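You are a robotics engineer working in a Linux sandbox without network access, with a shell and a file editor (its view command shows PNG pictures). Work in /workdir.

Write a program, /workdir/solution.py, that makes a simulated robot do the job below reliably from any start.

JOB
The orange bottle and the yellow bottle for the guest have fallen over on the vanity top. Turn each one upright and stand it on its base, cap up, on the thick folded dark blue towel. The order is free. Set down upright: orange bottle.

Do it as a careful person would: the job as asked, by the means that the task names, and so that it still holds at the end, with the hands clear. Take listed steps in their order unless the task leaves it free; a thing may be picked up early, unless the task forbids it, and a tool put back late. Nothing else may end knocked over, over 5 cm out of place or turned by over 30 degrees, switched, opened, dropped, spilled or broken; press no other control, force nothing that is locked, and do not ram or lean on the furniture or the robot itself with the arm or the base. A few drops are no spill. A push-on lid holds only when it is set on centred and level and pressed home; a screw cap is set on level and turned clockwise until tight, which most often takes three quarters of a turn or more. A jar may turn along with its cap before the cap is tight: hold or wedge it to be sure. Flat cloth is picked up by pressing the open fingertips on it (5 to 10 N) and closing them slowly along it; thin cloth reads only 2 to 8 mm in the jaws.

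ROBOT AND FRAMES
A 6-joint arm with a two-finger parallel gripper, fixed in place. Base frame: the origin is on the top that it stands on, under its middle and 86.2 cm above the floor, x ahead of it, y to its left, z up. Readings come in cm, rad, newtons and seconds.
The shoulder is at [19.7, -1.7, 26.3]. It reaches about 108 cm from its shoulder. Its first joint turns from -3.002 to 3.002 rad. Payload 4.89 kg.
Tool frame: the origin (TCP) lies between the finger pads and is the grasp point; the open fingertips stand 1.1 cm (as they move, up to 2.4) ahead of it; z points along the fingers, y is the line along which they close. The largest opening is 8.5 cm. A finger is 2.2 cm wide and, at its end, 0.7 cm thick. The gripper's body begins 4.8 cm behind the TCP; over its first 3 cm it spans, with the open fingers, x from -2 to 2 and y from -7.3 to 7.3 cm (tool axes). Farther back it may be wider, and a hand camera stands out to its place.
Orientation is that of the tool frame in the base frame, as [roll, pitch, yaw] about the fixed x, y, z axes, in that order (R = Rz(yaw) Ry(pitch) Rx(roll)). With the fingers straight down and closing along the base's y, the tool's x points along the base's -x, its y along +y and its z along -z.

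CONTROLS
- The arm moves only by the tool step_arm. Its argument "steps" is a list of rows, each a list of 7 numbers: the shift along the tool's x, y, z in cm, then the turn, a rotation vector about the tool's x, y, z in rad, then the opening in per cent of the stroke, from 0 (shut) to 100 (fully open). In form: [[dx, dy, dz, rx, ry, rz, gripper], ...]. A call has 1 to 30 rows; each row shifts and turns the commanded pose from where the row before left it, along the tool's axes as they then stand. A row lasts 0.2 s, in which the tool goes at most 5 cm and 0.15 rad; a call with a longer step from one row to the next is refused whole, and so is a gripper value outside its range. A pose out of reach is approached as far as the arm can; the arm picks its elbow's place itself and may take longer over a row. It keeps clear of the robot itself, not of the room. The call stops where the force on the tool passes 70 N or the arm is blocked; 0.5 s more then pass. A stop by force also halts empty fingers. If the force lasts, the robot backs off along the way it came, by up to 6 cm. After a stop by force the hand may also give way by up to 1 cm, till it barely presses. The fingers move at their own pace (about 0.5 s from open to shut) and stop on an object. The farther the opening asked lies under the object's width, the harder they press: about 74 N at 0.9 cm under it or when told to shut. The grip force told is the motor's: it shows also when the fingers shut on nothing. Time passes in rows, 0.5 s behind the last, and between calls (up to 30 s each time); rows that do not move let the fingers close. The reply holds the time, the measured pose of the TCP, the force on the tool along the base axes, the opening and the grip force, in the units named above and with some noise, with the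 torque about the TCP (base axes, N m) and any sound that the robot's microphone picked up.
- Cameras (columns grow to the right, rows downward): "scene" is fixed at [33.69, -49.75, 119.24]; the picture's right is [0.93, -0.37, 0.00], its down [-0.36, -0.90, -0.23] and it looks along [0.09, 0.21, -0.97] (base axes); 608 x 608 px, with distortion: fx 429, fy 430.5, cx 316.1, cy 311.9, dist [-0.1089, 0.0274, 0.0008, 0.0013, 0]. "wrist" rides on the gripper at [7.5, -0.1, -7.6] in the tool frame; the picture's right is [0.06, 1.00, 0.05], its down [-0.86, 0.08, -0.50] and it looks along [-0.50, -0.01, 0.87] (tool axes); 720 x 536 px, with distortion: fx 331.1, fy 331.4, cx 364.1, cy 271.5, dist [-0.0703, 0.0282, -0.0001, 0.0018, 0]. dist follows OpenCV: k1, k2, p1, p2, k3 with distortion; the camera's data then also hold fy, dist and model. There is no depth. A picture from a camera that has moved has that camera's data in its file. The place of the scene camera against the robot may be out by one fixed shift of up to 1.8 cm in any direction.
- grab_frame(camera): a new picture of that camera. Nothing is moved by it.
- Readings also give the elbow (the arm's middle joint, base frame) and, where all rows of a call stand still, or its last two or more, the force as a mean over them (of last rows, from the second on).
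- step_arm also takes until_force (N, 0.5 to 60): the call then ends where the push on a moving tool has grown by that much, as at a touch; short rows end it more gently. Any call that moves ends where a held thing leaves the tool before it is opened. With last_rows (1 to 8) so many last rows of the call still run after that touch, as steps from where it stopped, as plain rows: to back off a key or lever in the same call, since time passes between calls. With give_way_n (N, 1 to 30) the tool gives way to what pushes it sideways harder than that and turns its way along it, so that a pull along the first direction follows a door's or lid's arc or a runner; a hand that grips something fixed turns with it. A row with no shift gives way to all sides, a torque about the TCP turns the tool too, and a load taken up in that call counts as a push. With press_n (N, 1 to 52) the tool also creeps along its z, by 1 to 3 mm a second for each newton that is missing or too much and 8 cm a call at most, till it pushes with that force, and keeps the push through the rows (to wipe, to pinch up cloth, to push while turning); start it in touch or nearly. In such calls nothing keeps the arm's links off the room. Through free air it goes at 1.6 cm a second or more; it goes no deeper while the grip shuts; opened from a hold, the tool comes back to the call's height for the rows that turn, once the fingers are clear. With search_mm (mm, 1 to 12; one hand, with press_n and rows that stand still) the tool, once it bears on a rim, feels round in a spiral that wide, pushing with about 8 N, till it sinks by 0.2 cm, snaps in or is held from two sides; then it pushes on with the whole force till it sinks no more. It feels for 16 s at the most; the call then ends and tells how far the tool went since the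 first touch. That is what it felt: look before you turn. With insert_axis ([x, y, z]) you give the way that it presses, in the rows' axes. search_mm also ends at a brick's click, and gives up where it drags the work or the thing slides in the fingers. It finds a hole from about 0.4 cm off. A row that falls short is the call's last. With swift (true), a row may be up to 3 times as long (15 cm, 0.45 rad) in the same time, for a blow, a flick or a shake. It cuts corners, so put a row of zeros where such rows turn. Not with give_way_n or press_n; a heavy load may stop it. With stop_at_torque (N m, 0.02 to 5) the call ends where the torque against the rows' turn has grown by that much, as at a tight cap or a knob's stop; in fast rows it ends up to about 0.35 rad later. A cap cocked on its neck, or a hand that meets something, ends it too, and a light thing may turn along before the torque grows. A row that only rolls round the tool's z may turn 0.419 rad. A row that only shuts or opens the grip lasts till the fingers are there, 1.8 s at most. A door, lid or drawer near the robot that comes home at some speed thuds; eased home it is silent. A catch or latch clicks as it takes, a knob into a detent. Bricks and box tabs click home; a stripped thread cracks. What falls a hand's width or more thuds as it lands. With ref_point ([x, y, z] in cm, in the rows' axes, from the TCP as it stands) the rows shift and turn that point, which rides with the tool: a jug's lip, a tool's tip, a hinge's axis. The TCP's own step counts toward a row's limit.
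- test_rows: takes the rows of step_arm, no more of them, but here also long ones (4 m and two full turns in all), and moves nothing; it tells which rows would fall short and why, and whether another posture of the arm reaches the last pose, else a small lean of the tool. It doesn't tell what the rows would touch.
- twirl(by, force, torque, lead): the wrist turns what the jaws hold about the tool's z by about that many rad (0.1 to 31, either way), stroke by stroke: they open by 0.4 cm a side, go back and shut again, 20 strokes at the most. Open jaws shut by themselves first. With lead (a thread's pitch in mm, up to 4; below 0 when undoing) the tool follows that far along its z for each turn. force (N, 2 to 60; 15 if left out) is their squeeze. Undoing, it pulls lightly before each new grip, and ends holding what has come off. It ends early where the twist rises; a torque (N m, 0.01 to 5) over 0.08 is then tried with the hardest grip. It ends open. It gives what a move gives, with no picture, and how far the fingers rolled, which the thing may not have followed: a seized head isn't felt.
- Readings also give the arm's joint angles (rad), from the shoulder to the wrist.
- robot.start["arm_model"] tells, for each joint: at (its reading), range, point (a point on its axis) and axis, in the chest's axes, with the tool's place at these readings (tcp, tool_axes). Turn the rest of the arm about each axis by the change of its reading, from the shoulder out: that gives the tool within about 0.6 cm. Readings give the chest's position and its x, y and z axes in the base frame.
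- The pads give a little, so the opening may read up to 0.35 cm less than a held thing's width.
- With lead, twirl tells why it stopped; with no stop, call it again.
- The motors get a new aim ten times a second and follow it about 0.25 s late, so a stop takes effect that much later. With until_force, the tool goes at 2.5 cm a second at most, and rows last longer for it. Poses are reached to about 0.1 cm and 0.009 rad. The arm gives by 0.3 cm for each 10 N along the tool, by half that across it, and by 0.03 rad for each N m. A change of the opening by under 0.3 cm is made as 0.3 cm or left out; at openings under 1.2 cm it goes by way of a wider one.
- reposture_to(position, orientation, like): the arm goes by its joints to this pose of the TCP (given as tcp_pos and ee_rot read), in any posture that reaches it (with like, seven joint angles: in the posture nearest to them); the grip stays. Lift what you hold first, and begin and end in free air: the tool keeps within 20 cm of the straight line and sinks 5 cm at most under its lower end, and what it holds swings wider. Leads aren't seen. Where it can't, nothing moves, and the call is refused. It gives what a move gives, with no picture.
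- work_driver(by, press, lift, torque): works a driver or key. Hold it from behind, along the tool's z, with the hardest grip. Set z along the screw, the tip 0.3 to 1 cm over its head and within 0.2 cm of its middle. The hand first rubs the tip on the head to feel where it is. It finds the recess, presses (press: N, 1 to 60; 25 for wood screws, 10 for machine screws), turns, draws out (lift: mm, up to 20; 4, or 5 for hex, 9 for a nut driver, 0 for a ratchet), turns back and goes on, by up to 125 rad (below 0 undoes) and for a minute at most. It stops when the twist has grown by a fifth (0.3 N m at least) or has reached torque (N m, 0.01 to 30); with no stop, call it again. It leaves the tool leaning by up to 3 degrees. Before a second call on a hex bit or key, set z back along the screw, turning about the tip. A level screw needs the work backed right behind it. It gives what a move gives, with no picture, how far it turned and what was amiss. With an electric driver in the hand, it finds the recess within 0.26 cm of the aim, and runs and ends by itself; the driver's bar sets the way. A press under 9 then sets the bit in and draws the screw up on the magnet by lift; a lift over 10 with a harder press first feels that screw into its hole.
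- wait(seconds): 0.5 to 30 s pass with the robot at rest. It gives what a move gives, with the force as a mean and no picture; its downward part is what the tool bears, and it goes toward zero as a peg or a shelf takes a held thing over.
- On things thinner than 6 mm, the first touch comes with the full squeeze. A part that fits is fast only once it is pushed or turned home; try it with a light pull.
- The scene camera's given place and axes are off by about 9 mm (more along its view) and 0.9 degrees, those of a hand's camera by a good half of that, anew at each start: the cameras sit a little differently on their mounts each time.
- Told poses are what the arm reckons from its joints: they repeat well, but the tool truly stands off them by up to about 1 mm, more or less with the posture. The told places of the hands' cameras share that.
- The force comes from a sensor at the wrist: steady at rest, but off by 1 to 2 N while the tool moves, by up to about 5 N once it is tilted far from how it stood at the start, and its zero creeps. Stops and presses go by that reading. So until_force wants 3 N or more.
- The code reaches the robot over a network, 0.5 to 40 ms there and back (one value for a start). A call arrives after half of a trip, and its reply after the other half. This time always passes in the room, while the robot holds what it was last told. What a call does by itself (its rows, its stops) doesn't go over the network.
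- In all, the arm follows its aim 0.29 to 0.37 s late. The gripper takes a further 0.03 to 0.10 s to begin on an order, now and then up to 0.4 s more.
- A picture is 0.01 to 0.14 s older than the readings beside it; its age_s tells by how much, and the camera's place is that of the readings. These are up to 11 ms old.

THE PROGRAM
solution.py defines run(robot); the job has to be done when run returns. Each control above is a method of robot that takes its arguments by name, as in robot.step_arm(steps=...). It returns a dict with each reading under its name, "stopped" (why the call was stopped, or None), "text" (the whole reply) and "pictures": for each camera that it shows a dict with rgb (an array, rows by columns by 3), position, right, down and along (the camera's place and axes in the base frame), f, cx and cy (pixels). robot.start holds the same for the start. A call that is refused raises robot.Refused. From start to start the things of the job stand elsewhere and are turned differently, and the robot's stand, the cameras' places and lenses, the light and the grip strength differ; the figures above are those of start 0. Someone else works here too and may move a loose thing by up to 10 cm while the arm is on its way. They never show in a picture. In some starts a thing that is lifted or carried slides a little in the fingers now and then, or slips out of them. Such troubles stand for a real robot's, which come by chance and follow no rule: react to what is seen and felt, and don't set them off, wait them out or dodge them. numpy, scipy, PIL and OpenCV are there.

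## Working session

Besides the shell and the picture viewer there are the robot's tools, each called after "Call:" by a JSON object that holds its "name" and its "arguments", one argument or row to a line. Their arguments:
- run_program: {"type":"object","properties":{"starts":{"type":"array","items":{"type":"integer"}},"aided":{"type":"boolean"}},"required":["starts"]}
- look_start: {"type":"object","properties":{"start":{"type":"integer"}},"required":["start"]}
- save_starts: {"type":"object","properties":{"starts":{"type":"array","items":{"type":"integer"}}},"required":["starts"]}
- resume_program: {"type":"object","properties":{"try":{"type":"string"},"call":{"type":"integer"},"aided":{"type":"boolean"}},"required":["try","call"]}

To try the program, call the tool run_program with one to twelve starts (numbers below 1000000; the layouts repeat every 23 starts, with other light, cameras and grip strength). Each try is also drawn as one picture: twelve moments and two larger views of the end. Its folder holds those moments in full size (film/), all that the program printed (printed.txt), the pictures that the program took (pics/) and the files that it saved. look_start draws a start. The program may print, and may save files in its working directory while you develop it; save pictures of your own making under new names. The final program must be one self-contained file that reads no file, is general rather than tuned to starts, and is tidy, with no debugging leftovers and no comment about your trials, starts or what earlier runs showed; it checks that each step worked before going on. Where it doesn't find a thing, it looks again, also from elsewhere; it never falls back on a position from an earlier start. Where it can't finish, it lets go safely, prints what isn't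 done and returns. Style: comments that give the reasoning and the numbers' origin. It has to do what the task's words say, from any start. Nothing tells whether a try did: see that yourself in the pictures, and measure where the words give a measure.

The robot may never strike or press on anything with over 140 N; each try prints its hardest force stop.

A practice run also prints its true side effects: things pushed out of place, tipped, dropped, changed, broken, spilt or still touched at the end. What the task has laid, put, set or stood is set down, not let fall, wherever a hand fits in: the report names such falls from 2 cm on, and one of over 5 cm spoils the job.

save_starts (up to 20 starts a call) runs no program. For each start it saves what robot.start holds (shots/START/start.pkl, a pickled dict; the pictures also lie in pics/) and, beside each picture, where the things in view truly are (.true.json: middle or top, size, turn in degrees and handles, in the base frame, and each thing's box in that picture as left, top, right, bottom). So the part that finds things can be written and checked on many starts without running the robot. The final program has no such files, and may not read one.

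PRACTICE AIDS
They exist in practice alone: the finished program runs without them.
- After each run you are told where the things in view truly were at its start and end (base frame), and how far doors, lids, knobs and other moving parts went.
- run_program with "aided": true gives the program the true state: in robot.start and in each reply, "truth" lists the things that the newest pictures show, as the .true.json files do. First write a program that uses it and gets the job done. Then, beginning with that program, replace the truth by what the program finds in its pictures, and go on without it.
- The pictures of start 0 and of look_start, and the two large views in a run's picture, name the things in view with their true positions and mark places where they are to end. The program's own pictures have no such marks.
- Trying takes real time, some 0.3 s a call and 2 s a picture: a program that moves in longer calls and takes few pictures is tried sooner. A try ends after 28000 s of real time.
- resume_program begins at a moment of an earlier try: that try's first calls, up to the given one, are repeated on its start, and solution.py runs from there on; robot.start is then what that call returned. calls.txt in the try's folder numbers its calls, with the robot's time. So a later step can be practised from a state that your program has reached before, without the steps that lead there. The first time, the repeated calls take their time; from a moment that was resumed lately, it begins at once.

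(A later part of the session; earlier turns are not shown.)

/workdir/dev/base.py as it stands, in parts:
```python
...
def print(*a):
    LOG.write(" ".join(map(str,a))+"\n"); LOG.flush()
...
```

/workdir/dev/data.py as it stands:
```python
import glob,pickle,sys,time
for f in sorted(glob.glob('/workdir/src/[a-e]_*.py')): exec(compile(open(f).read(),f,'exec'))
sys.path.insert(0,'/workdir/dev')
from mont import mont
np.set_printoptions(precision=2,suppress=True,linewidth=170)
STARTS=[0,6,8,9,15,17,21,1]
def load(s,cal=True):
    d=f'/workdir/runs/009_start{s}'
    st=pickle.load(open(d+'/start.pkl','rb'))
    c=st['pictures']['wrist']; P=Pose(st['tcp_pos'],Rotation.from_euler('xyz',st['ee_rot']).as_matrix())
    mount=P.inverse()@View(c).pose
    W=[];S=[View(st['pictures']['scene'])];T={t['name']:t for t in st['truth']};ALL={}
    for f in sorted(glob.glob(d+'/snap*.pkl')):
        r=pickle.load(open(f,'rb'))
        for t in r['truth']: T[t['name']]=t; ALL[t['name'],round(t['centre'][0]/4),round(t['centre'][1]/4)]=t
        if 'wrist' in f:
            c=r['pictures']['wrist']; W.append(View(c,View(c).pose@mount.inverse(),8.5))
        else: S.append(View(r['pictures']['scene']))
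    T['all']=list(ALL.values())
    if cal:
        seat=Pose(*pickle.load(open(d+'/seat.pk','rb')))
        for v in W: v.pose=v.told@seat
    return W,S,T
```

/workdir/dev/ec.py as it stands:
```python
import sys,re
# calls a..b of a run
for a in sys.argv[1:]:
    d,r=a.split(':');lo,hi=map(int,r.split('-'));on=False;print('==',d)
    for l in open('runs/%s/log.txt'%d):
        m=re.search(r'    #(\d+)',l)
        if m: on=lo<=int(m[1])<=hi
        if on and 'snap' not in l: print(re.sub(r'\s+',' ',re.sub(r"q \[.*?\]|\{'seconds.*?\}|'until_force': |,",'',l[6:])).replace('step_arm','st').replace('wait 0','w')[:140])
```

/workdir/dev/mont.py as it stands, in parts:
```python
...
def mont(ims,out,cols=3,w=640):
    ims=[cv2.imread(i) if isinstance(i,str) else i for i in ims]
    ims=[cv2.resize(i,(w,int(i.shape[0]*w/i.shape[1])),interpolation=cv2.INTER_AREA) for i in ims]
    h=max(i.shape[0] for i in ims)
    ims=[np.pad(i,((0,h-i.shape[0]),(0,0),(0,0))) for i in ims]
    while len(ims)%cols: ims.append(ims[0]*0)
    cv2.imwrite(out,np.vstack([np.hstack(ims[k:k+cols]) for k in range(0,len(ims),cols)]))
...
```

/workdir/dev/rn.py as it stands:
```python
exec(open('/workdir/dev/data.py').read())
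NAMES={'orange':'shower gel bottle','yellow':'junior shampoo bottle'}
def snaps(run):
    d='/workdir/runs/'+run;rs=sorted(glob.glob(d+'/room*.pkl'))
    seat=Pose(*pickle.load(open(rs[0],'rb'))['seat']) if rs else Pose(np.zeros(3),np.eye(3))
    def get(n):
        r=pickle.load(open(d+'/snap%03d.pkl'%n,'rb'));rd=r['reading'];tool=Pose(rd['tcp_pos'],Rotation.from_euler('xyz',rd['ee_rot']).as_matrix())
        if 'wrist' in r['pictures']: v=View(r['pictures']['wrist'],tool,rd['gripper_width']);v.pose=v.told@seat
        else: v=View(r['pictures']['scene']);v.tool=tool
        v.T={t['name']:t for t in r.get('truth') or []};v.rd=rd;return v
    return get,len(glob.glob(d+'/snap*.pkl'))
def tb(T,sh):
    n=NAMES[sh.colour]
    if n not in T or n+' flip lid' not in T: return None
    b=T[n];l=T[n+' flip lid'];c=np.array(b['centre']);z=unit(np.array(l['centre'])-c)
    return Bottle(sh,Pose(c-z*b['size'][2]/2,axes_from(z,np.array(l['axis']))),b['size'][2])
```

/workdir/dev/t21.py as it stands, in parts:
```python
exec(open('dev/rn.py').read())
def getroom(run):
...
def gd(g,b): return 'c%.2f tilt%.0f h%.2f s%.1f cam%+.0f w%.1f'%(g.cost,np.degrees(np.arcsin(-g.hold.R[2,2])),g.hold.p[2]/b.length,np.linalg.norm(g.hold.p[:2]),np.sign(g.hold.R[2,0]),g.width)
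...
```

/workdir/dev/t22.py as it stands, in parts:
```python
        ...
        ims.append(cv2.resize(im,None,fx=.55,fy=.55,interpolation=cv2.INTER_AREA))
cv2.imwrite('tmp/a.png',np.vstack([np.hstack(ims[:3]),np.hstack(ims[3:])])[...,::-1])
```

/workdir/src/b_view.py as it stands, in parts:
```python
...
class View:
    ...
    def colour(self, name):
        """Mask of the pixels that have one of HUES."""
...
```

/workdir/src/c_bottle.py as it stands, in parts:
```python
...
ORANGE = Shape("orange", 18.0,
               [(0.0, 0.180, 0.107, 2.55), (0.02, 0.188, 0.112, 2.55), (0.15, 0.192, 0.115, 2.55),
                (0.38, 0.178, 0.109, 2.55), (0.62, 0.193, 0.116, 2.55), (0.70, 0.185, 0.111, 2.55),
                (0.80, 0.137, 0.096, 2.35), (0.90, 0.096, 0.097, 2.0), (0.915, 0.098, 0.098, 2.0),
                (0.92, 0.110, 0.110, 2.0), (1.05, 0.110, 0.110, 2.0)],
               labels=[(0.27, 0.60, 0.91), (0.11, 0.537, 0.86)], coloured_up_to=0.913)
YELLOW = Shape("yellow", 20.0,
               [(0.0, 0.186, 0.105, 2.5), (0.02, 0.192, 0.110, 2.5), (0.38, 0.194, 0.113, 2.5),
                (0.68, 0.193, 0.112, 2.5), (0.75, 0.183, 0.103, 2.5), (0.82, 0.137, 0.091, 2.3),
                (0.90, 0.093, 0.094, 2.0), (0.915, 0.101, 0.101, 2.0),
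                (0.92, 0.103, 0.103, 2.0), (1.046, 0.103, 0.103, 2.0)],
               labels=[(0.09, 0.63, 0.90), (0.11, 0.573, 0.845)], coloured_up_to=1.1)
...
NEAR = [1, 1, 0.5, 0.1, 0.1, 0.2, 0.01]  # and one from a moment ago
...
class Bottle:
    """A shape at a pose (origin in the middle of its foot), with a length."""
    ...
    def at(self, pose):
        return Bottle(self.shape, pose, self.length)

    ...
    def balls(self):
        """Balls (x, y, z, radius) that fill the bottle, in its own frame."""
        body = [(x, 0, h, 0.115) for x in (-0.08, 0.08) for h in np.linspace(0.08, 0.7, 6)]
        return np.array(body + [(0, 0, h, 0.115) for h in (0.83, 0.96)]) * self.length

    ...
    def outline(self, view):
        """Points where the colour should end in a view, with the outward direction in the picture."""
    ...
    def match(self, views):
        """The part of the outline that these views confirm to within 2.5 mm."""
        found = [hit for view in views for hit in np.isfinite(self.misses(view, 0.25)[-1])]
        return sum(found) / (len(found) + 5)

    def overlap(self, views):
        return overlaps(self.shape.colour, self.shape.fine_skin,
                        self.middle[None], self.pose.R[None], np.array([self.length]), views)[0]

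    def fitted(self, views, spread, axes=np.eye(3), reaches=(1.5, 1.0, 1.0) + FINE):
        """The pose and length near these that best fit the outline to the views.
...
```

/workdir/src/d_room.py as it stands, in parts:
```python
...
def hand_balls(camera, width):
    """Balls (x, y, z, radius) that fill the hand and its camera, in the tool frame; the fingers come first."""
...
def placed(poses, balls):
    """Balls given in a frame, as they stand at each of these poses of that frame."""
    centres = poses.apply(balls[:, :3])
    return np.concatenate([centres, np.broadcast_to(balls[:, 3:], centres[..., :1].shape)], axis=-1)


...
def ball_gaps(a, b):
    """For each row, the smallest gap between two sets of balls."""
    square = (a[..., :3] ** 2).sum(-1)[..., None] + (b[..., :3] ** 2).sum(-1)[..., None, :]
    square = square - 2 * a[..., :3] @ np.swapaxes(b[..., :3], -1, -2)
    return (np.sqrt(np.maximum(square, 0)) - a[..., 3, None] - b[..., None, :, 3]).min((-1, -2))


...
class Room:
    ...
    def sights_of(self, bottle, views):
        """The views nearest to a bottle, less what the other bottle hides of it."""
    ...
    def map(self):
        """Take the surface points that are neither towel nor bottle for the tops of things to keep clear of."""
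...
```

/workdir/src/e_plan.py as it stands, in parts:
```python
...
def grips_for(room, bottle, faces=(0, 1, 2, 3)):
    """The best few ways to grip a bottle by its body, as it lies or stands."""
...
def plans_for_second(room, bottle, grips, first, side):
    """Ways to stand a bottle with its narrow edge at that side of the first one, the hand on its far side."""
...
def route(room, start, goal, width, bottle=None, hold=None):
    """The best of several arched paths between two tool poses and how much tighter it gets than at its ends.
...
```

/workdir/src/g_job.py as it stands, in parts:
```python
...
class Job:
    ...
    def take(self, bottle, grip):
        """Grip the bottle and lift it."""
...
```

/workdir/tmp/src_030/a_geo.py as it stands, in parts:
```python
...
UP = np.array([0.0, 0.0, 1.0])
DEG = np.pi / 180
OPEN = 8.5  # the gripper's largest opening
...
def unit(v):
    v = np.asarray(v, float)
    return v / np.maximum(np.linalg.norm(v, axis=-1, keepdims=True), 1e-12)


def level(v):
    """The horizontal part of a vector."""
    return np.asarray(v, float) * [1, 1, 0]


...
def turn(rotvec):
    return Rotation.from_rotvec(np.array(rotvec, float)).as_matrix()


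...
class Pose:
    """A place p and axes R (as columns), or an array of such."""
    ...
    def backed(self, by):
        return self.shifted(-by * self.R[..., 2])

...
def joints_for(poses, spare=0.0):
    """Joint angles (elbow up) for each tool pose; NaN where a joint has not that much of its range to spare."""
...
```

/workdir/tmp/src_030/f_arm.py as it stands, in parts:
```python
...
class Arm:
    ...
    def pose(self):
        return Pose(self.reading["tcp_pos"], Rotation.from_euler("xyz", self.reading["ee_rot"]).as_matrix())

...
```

```bash
cd /workdir && for r in 028_* ; do :; done; for d in runs/03[02]_*; do echo -n "$(basename $d): "; grep -o "until_force': [0-9]*\.[0-9]*" $d/log.txt | awk '{printf "%.1f ",$2}'; echo; done; sed -n '/#117/,/#120/p' runs/032_start11/log.txt | cut -c1-170; cat > dev/t26.py <<'E'
exec(open('dev/t21.py').read().split("if __name__")[0])
run='032_start11'
fs=sorted(glob.glob('runs/%s/room*.pkl'%run));r=getroom(run);d=pickle.load(open(fs[1],'rb'));print(fs)
r.bottles={sh:Bottle(sh,Pose(*b[:2]),b[2]) for sh,b in zip((ORANGE,YELLOW),d['bottles']) if b}
get,n=snaps(run);k=int(fs[1][-7:-4]);start=get(k-1).tool
O,Y=r.bottles[ORANGE],r.bottles[YELLOW];side=unit(level(Y.pose.R[:,1]));side*=np.sign(side@Y.axis)
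c,g,st=plans_for_second(r,O,grips_for(r,O,(0,2)),Y,side)[0];print(gd(g,O),O.pose.p)
path,t=route(r,start,g.take.backed(8),OPEN);q=joints_for(path);print(t)
hand=placed(path,hand_balls(r.camera,OPEN));gap=ball_gaps(hand,placed(O.pose,O.balls()))
for i in range(40,81,4): print(path.p[i],gap[i].round(1),q[i])
E
python dev/t26.py
```

```text
030_start14: 6.6 6.6 20.0 20.0 
030_start3: 6.0 6.0 20.0 20.0 
030_start8: 7.7 7.7 
030_start9: 4.3 6.4 6.4 20.0 
032_start10: 4.9 4.9 11.9 10.6 5.7 5.7 11.5 
032_start11: 8.2 8.2 16.5 13.7 10.4 10.4 16.5 7.9 7.9 
032_start12: 3.9 3.9 9.6 3.8 3.8 9.8 4.6 4.6 
032_start13: 3.5 6.0 6.0 3.6 4.4 4.4 
032_start14: 5.9 5.9 12.4 11.2 5.5 5.5 
032_start2: 4.9 4.9 11.2 2.8 10.4 
032_start4: 5.4 5.4 10.2 10.2 
032_start5: 5.9 5.9 11.9 11.5 
 175.3     #117 wait 0 {'seconds': 0.5} [30.83, 18.86, 38.37] F [1.55, -0.33, -0.57] w 8.51 0.00 q [ 0.58 -0.22  1.94  1.36  2.06  0.58] s0 j8 
 175.3     snap 29 wrist
 175.3 look_round table -0.81 towel (35.4,0.5,4.7)(24.0,18.0) [35.5, 0.5, 1.4] 
         y(33,2,13) lean 7.8 L 21.8 | err(-0.1,0.2,0.2) ax(-0.1,-0.2) yaw1 true(4.9,-6.0) L 22.0 
         o(58,-3,9) lean 0.1 L 19.5 | err(0.1,0.2,0.2) ax(-0.0,-0.1) yaw-0 true(0.0,0.0) L 19.8
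 175.3 stand_first (4s) DONE
 175.3     test None | every row is in reach
 175.3 choose cost 0.05 tilt15.0 h0.720 s0.00 cam+1 w 4.23 uv [-3.57 -0.49] yaw -10.63
 180.0     #120 step_arm 15  [60.58, 0.81, 19.48] F [1.5, 1.4, 0.5] w 8.51 0.10 q [ 0.09  0.8   1.29  1.01  2.38 -0.17] s14 j8 stopped in row 15: the force on the tool pa
['runs/032_start11/room012.pkl', 'runs/032_start11/room030.pkl', 'runs/032_start11/room034.pkl', 'runs/032_start11/room046.pkl', 'runs/032_start11/room064.pkl', 'runs/032_start11/room075.pkl']
c0.05 tilt15 h0.72 s0.0 cam+1 w4.2 [58.01 -2.58 -0.54]
0.0
[46.36 -0.86 26.97] 10.8 [ 0.07  0.19  1.94  1.56  2.35 -0.19]
[48.77 -1.75 25.27] 7.9 [ 0.05  0.3   1.87  1.52  2.37 -0.22]
[51.15 -2.1  23.6 ] 5.1 [ 0.05  0.41  1.78  1.44  2.38 -0.24]
[53.46 -1.96 22.  ] 2.6 [ 0.05  0.52  1.67  1.35  2.39 -0.24]
[55.64 -1.39 20.5 ] 0.8 [ 0.06  0.62  1.56  1.26  2.38 -0.24]
[57.64 -0.51 19.14] 0.7 [ 0.07  0.71  1.45  1.15  2.37 -0.24]
[59.39  0.53 17.95] 1.8 [ 0.08  0.8   1.33  1.06  2.35 -0.24]
[60.86  1.59 16.96] 3.3 [ 0.09  0.88  1.23  0.97  2.34 -0.24]
[61.97  2.52 16.22] 4.1 [ 0.1   0.94  1.14  0.9   2.32 -0.24]
[62.68  3.16 15.74] 4.6 [ 0.11  0.98  1.09  0.86  2.31 -0.24]
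[62.93  3.39 15.58] 4.8 [ 0.11  0.99  1.06  0.84  2.31 -0.24]
```

```bash
cd /workdir
cat > dev/t27.py <<'E'
exec(open('dev/rn.py').read())
ims=[]
for a in sys.argv[1:]:
  run,c,ns=a.split(':');get,n=snaps(run);sh=ORANGE if c=='o' else YELLOW
  for k in map(int,ns.split(',')):
    v=get(k);im=v.rgb[:,:,::-1].copy();b=tb(v.T,sh)
    im[~v.clear]//=2
    cv2.drawContours(im,cv2.findContours(v.colour(sh.colour),cv2.RETR_LIST,cv2.CHAIN_APPROX_NONE)[0],-1,(255,0,255),2)
    if b:
        for u in b.outline(v)[1]: cv2.circle(im,tuple(map(int,u)),4,(0,255,0),-1)
    cv2.putText(im,'%s %d'%(run,k),(10,40),0,1,(0,0,255),2);ims.append(im)
mont(ims,'tmp/a.png',4,400)
E
for r in 14 10 13; do awk '/snap/{s=$3} /close_on/{printf "\nC%s:%s ",substr($8,1,1),s} /follow_trace/{printf "%s ",s}' runs/032_start$r/log.txt; echo; done
```

```text
Co:13 14 15 16 
Cy:19 20 21 22 23 24 25 
Co:31 32 33 34 35 36 37 
Cy:43 44 45 46 

Co:13 14 15 16 
Cy:19 20 21 22 23 24 25 
Co:31 32 33 34 35 36 37 
Cy:43 44 45 46 
Cy:49 50 51 52 53 54 55 

Co:13 14 
Co:20 
Co:26 27 28 29 
Cy:32 33 
Cy:39 40 
Cy:46 47 
Cy:53 54 
```

```bash
cd /workdir && python dev/t27.py 032_start14:o:31,35 032_start10:o:31,35 032_start14:y:19,22 032_start13:y:32,33,53 032_start13:o:13,14,29
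```

```text
(no output)
```

View /workdir/tmp/a.png

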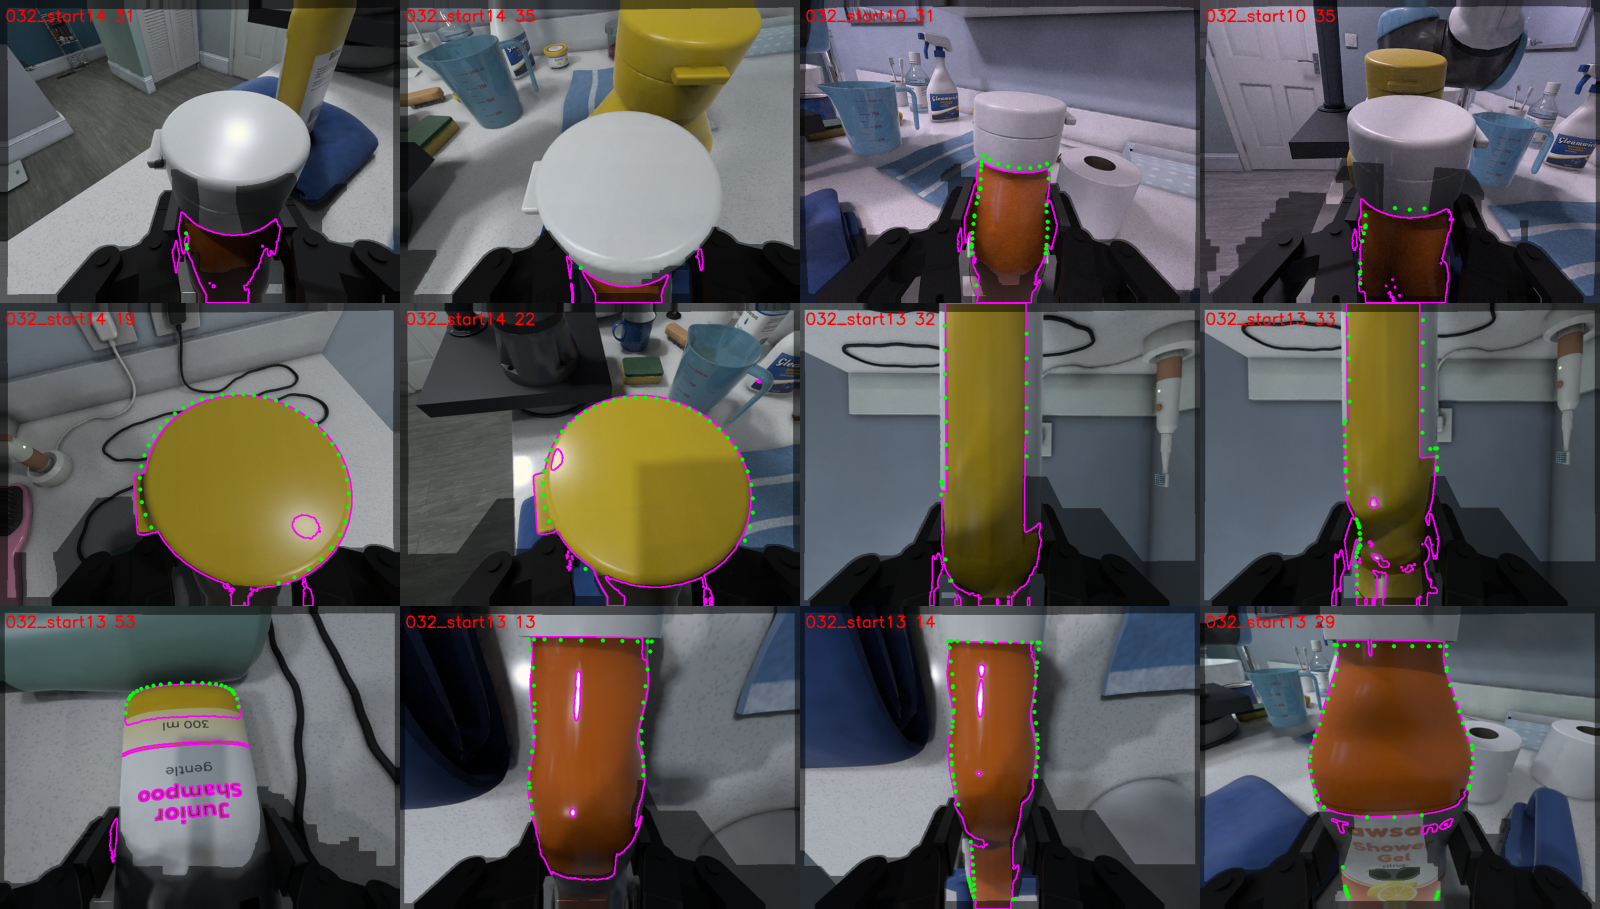

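```bash
cd /workdir && for r in 14 13; do grep -E "    #|!!|test" runs/032_start$r/log.txt | tail -9 | cut -c1-175 | sed 's/  */ /g'; done; grep -h -A2 "look_round.*table" runs/032_start{2,4,5,14}/log.txt | grep -v "^--" | sed 's/  */ /g' | cut -c1-110 | head -36
```

```text
 275.0 #175 step_arm 3 [57.6, 9.53, 13.78] F [-0.86, -1.14, 1.98] w 8.52 0.00 q [-0.05 1.08 0.96 0.69 1.62 0.03] s99 j0 
 276.0 #176 wait 0 {'seconds': 0.5} [57.6, 9.53, 13.79] F [-0.83, -1.12, 1.96] w 8.52 0.10 q [-0.05 1.08 0.96 0.69 1.62 0.03] s99 j0 
 279.8 #177 step_arm 16 [65.37, 9.62, 15.54] F [-2.0, -1.3, 1.3] w 8.52 0.00 q [-0.04 1.34 0.36 0.36 1.62 0.03] s99 j0 
 281.1 #178 step_arm 3 [65.37, 9.62, 15.54] F [-2.07, -1.37, 1.44] w 8.52 0.00 q [-0.04 1.34 0.36 0.36 1.62 0.03] s99 j0 
 281.1 !! choose Trouble('no way was found to move the yellow bottle')
 281.1 !! stand_second Trouble('no way was found to move the yellow bottle')
 282.8 #180 step_arm 3 [65.37, 9.62, 15.54] F [-2.05, -1.4, 1.44] w 8.52 0.00 q [-0.04 1.34 0.36 0.36 1.62 0.03] s99 j0 
 284.5 #181 step_arm 12 {'until_force': 10} [66.68, 9.59, 15.82] F [-1.5, -1.0, 1.2] w 8.52 0.20 q [-0.04 1.5 0.03 0.18 1.62 0.03] s99 j0 
 284.5 !! look_round Trouble('there is no clear way for the hand')
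 308.1 #193 step_arm 3 [98.57, 10.89, 1.69] F [2.92, 2.5, 0.31] w 8.12 42.90 q [-0.21 1.43 0.45 1.83 0.83 1.49] s0 j90 
 310.3 #195 step_arm 7 [98.6, 10.9, 5.64] F [3.3, 3.2, -4.1] w 8.12 42.50 q [-0.21 1.37 0.47 1.79 0.83 1.49] s0 j90 
 311.3 #196 wait 0 {'seconds': 0.5} [98.6, 10.9, 5.62] F [3.23, 3.23, -4.34] w 8.12 42.40 q [-0.21 1.37 0.47 1.79 0.83 1.49] s0 j90 
 318.2 #198 step_arm 30 [86.06, -2.84, 10.56] F [1.1, 3.6, -4.0] w 8.12 41.50 q [-0.34 1.23 0.49 1.19 1.11 -1.31] s0 j42 
 320.2 #199 step_arm 16 [82.25, -5.46, 12.9] F [1.2, 3.5, 1.5] w 0.00 26.40 q [-0.37 1.2 0.5 1.05 1.17 -1.97] s0 j90 stopped in row 8: the held thing left the tool;
 320.2 !! stand_on_top Trouble('the hand ended 6.0 cm short of its goal (stopped in row 8: the held thing left the tool; the commanded pose is now the measured one)')
 321.9 #200 step_arm 3 [82.23, -5.48, 12.89] F [1.28, 3.38, 0.72] w 8.51 0.10 q [-0.38 1.2 0.5 1.05 1.17 -1.97] s0 j90 
 324.6 #201 step_arm 14 {'until_force': 10} [83.87, -7.9, 16.11] F [1.8, 3.8, -0.1] w 8.51 0.10 q [-0.39 1.39 0.03 0.77 1.18 -1.98] s0 j90 
 324.6 !! look_round Trouble('there is no clear way for the hand')
 174.3 look_round table -0.64 towel (39.0,0.7,4.9)(25.4,18.6) [38.9, 0.6, 1.7] 
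 y(39,3,13) lean 4.3 L 21.3 | err(-0.0,-0.1,0.2) ax(0.3,0.1) yaw0 true(-0.1,4.2) L 21.5 
 o(59,10,9) lean 0.1 L 19.1 | err(-0.0,-0.2,0.2) ax(0.4,-0.4) yaw0 true(-0.4,0.3) L 19.4
 219.0 look_round table -0.64 towel (39.0,0.7,4.9)(25.4,18.6) [38.9, 0.6, 1.7] 
 y(39,3,13) lean 4.3 L 21.3 | err(-0.0,-0.1,0.2) ax(0.3,0.1) yaw0 true(-0.1,4.2) L 21.5 
 o(59,10,9) lean 0.3 L 19.3 | err(-0.0,0.1,-0.1) ax(-0.6,-0.4) yaw-0 true(0.4,0.4) L 19.4
 292.8 look_round table -0.64 towel (39.0,0.6,4.9)(25.4,18.7) [38.9, 0.7, 1.5] 
 y(39,3,13) lean 5.9 L 21.2 | err(0.1,-0.0,0.2) ax(-0.3,-0.1) yaw1 true(0.9,6.0) L 21.5 
 o(40,-3,12) lean 3.3 L 19.3 | err(-0.1,-0.1,0.0) ax(1.5,0.5) yaw-1 true(1.8,0.1) L 19.4
 163.9 look_round table -0.42 towel (36.5,-1.2,5.1)(22.0,15.5) [36.5, -0.8, 1.8] 
 y(35,-1,11) lean 5.1 L 17.1 | err(0.1,0.0,0.2) ax(-0.2,0.1) yaw1 true(0.6,5.0) L 17.3 
 o(53,23,8) lean 0.7 L 15.3 | err(0.3,0.0,0.2) truetilt 0
 202.1 look_round table -0.42 towel (36.5,-1.2,5.1)(22.0,15.5) [36.5, -0.8, 1.8] 
 y(35,-1,11) lean 5.1 L 17.1 | err(0.1,0.0,0.2) ax(-0.2,0.1) yaw1 true(0.6,5.0) L 17.3 
 o(52,25,7) lean 0.3 L 15.5 | err(0.1,-0.1,-0.1) ax(0.3,-0.1) yaw1 true(0.0,0.0) L 15.6
 268.8 look_round table -0.42 towel (36.5,-1.2,5.1)(22.0,15.5) [36.5, -0.8, 1.7] 
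 y(35,-1,11) lean 7.3 L 17.2 | err(0.1,-0.0,0.1) ax(-0.4,-0.3) yaw1 true(-0.7,7.5) L 17.3 
 o(40,-1,10) lean 3.2 L 15.3 | err(-0.0,-0.1,-0.1) ax(1.1,-0.1) yaw-0 true(2.1,0.6) L 15.6
 175.5 look_round table -0.75 towel (37.0,4.4,4.8)(21.7,16.5) [37.0, 4.3, 1.6] 
 y(35,5,11) lean 5.3 L 17.9 | err(-0.0,-0.0,0.1) ax(-0.3,-0.3) yaw0 true(-0.2,-5.0) L 18.1 
 o(59,17,8) lean 0.7 L 16.0 | err(0.2,0.0,0.3) ax(0.6,-0.4) yaw1 true(0.0,0.0) L 16.3
 243.6 look_round table -0.75 towel (37.0,4.4,4.8)(21.7,16.5) [37.0, 4.3, 1.5] 
 y(35,5,11) lean 5.6 L 17.9 | err(-0.0,-0.1,0.1) ax(-0.2,0.5) yaw2 true(2.5,-5.6) L 18.1 
 None
 165.9 look_round table -0.95 towel (40.2,6.7,4.5)(24.6,18.0) [40.2, 6.5, 1.4] 
 y(40,9,12) lean 5.2 L 20.1 | err(0.0,0.1,0.2) ax(-0.0,-0.3) yaw-1 true(1.1,5.3) L 20.2 
 o(61,16,8) lean 0.1 L 18.0 | err(0.1,0.1,0.1) ax(-0.5,-0.3) yaw1 true(0.5,0.4) L 18.2
 236.1 look_round (4s) table -0.95 towel (40.3,6.4,4.5)(25.1,18.4) [40.2, 6.5, 1.2] 
 y(42,8,12) lean 10.8 L 20.1 | err(0.1,0.1,0.1) ax(0.0,-0.6) yaw0 true(-4.8,10.2) L 20.2 
 o(41,2,11) lean 3.9 L 18.2 | err(-0.1,0.1,-0.1) ax(-0.3,-0.1) yaw-0 true(-3.5,0.9) L 18.2
```

```bash
cd /workdir && ls runs/032_start5/room* && python dev/t27.py 032_start5:o:38,39,40,41 032_start4:o:44,45,46,47 && cat > dev/t28.py <<'E'
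exec(open('dev/t21.py').read().split("if __name__")[0])
for run in sys.argv[1:]:
    get,n=snaps(run);r=getroom(run)
    for f in sorted(glob.glob('runs/%s/room*.pkl'%run))[1:]:
        k=int(f[-7:-4]);vs=[get(i) for i in range(k-4,k)];T={}
        for v in vs: T.update(v.T)
        r.bottles={s:tb(T,s) for s in (YELLOW,ORANGE) if tb(T,s)};out=[]
        for s,b in list(r.bottles.items()):
            ss=r.sights_of(b,vs)
            fs=[b.at(b.pose@Pose(np.zeros(3),turn(UP*a))).fitted(ss,NEAR) for a in (0,np.pi)];f_=max(fs,key=lambda f:f.match(ss))
            out.append('%s lean %.0f m %.2f %s ov %.0f'%(s.colour[0],b.lean/DEG,f_.match(ss),np.array([f_.match([v]) for v in ss]),f_.overlap(ss) if ss else 0))
        print(run[-2:],k,*out)
E
python dev/t28.py 032_start{5,4,2,10,14}
```

```text
runs/032_start5/room012.pkl
runs/032_start5/room030.pkl
runs/032_start5/room042.pkl
t5 30 y lean 5 m 0.85 [0.71 0.88 0.83 0.92] ov 38 o lean 0 m 0.74 [0.73 0.73] ov 34
t5 42 y lean 6 m 0.89 [0.81 0.9  0.85 0.94] ov 32 o lean 0 m 0.54 [0.69 0.49 0.59 0.  ] ov 13
t4 30 y lean 5 m 0.87 [0.86 0.82 0.81 0.88] ov 37 o lean 0 m 0.80 [0.89 0.78 0.72] ov 23
t4 36 y lean 5 m 0.83 [0.79 0.85] ov 40 o lean 0 m 0.82 [0.81 0.85 0.89 0.59] ov 20
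t4 48 y lean 8 m 0.90 [0.84 0.88 0.87 0.91] ov 35 o lean 2 m 0.75 [0.76 0.64 0.82 0.75] ov 16
t2 30 y lean 4 m 0.87 [0.83 0.9  0.88 0.79] ov 55 o lean 1 m 0.81 [0.56 0.75 0.88 0.85] ov 31
t2 37 y lean 4 m 0.88 [0.9  0.78] ov 52 o lean 1 m 0.80 [0.84 0.76 0.81 0.68] ov 33
t2 50 y lean 6 m 0.88 [0.8  0.77 0.95 0.95] ov 52 o lean 2 m 0.69 [0.71 0.64 0.59 0.67] ov 19
10 30 y lean 5 m 0.84 [0.69 0.85 0.85 0.88] ov 56 o lean 0 m 0.82 [0.66 0.79 0.89] ov 35
10 42 y lean 12 m 0.89 [0.91 0.86 0.85 0.81] ov 54 o lean 6 m 0.66 [0.53 0.66 0.7  0.75] ov 23
10 60 y lean 0 m 0.81 [0.87 0.8  0.67 0.84] ov 56
14 30 y lean 5 m 0.85 [0.87 0.86 0.78 0.81] ov 51 o lean 1 m 0.80 [0.63 0.86 0.74 0.84] ov 30
14 42 y lean 11 m 0.90 [0.79 0.87 0.94 0.96] ov 48 o lean 4 m 0.67 [0.74 0.55 0.66 0.67] ov 16
```

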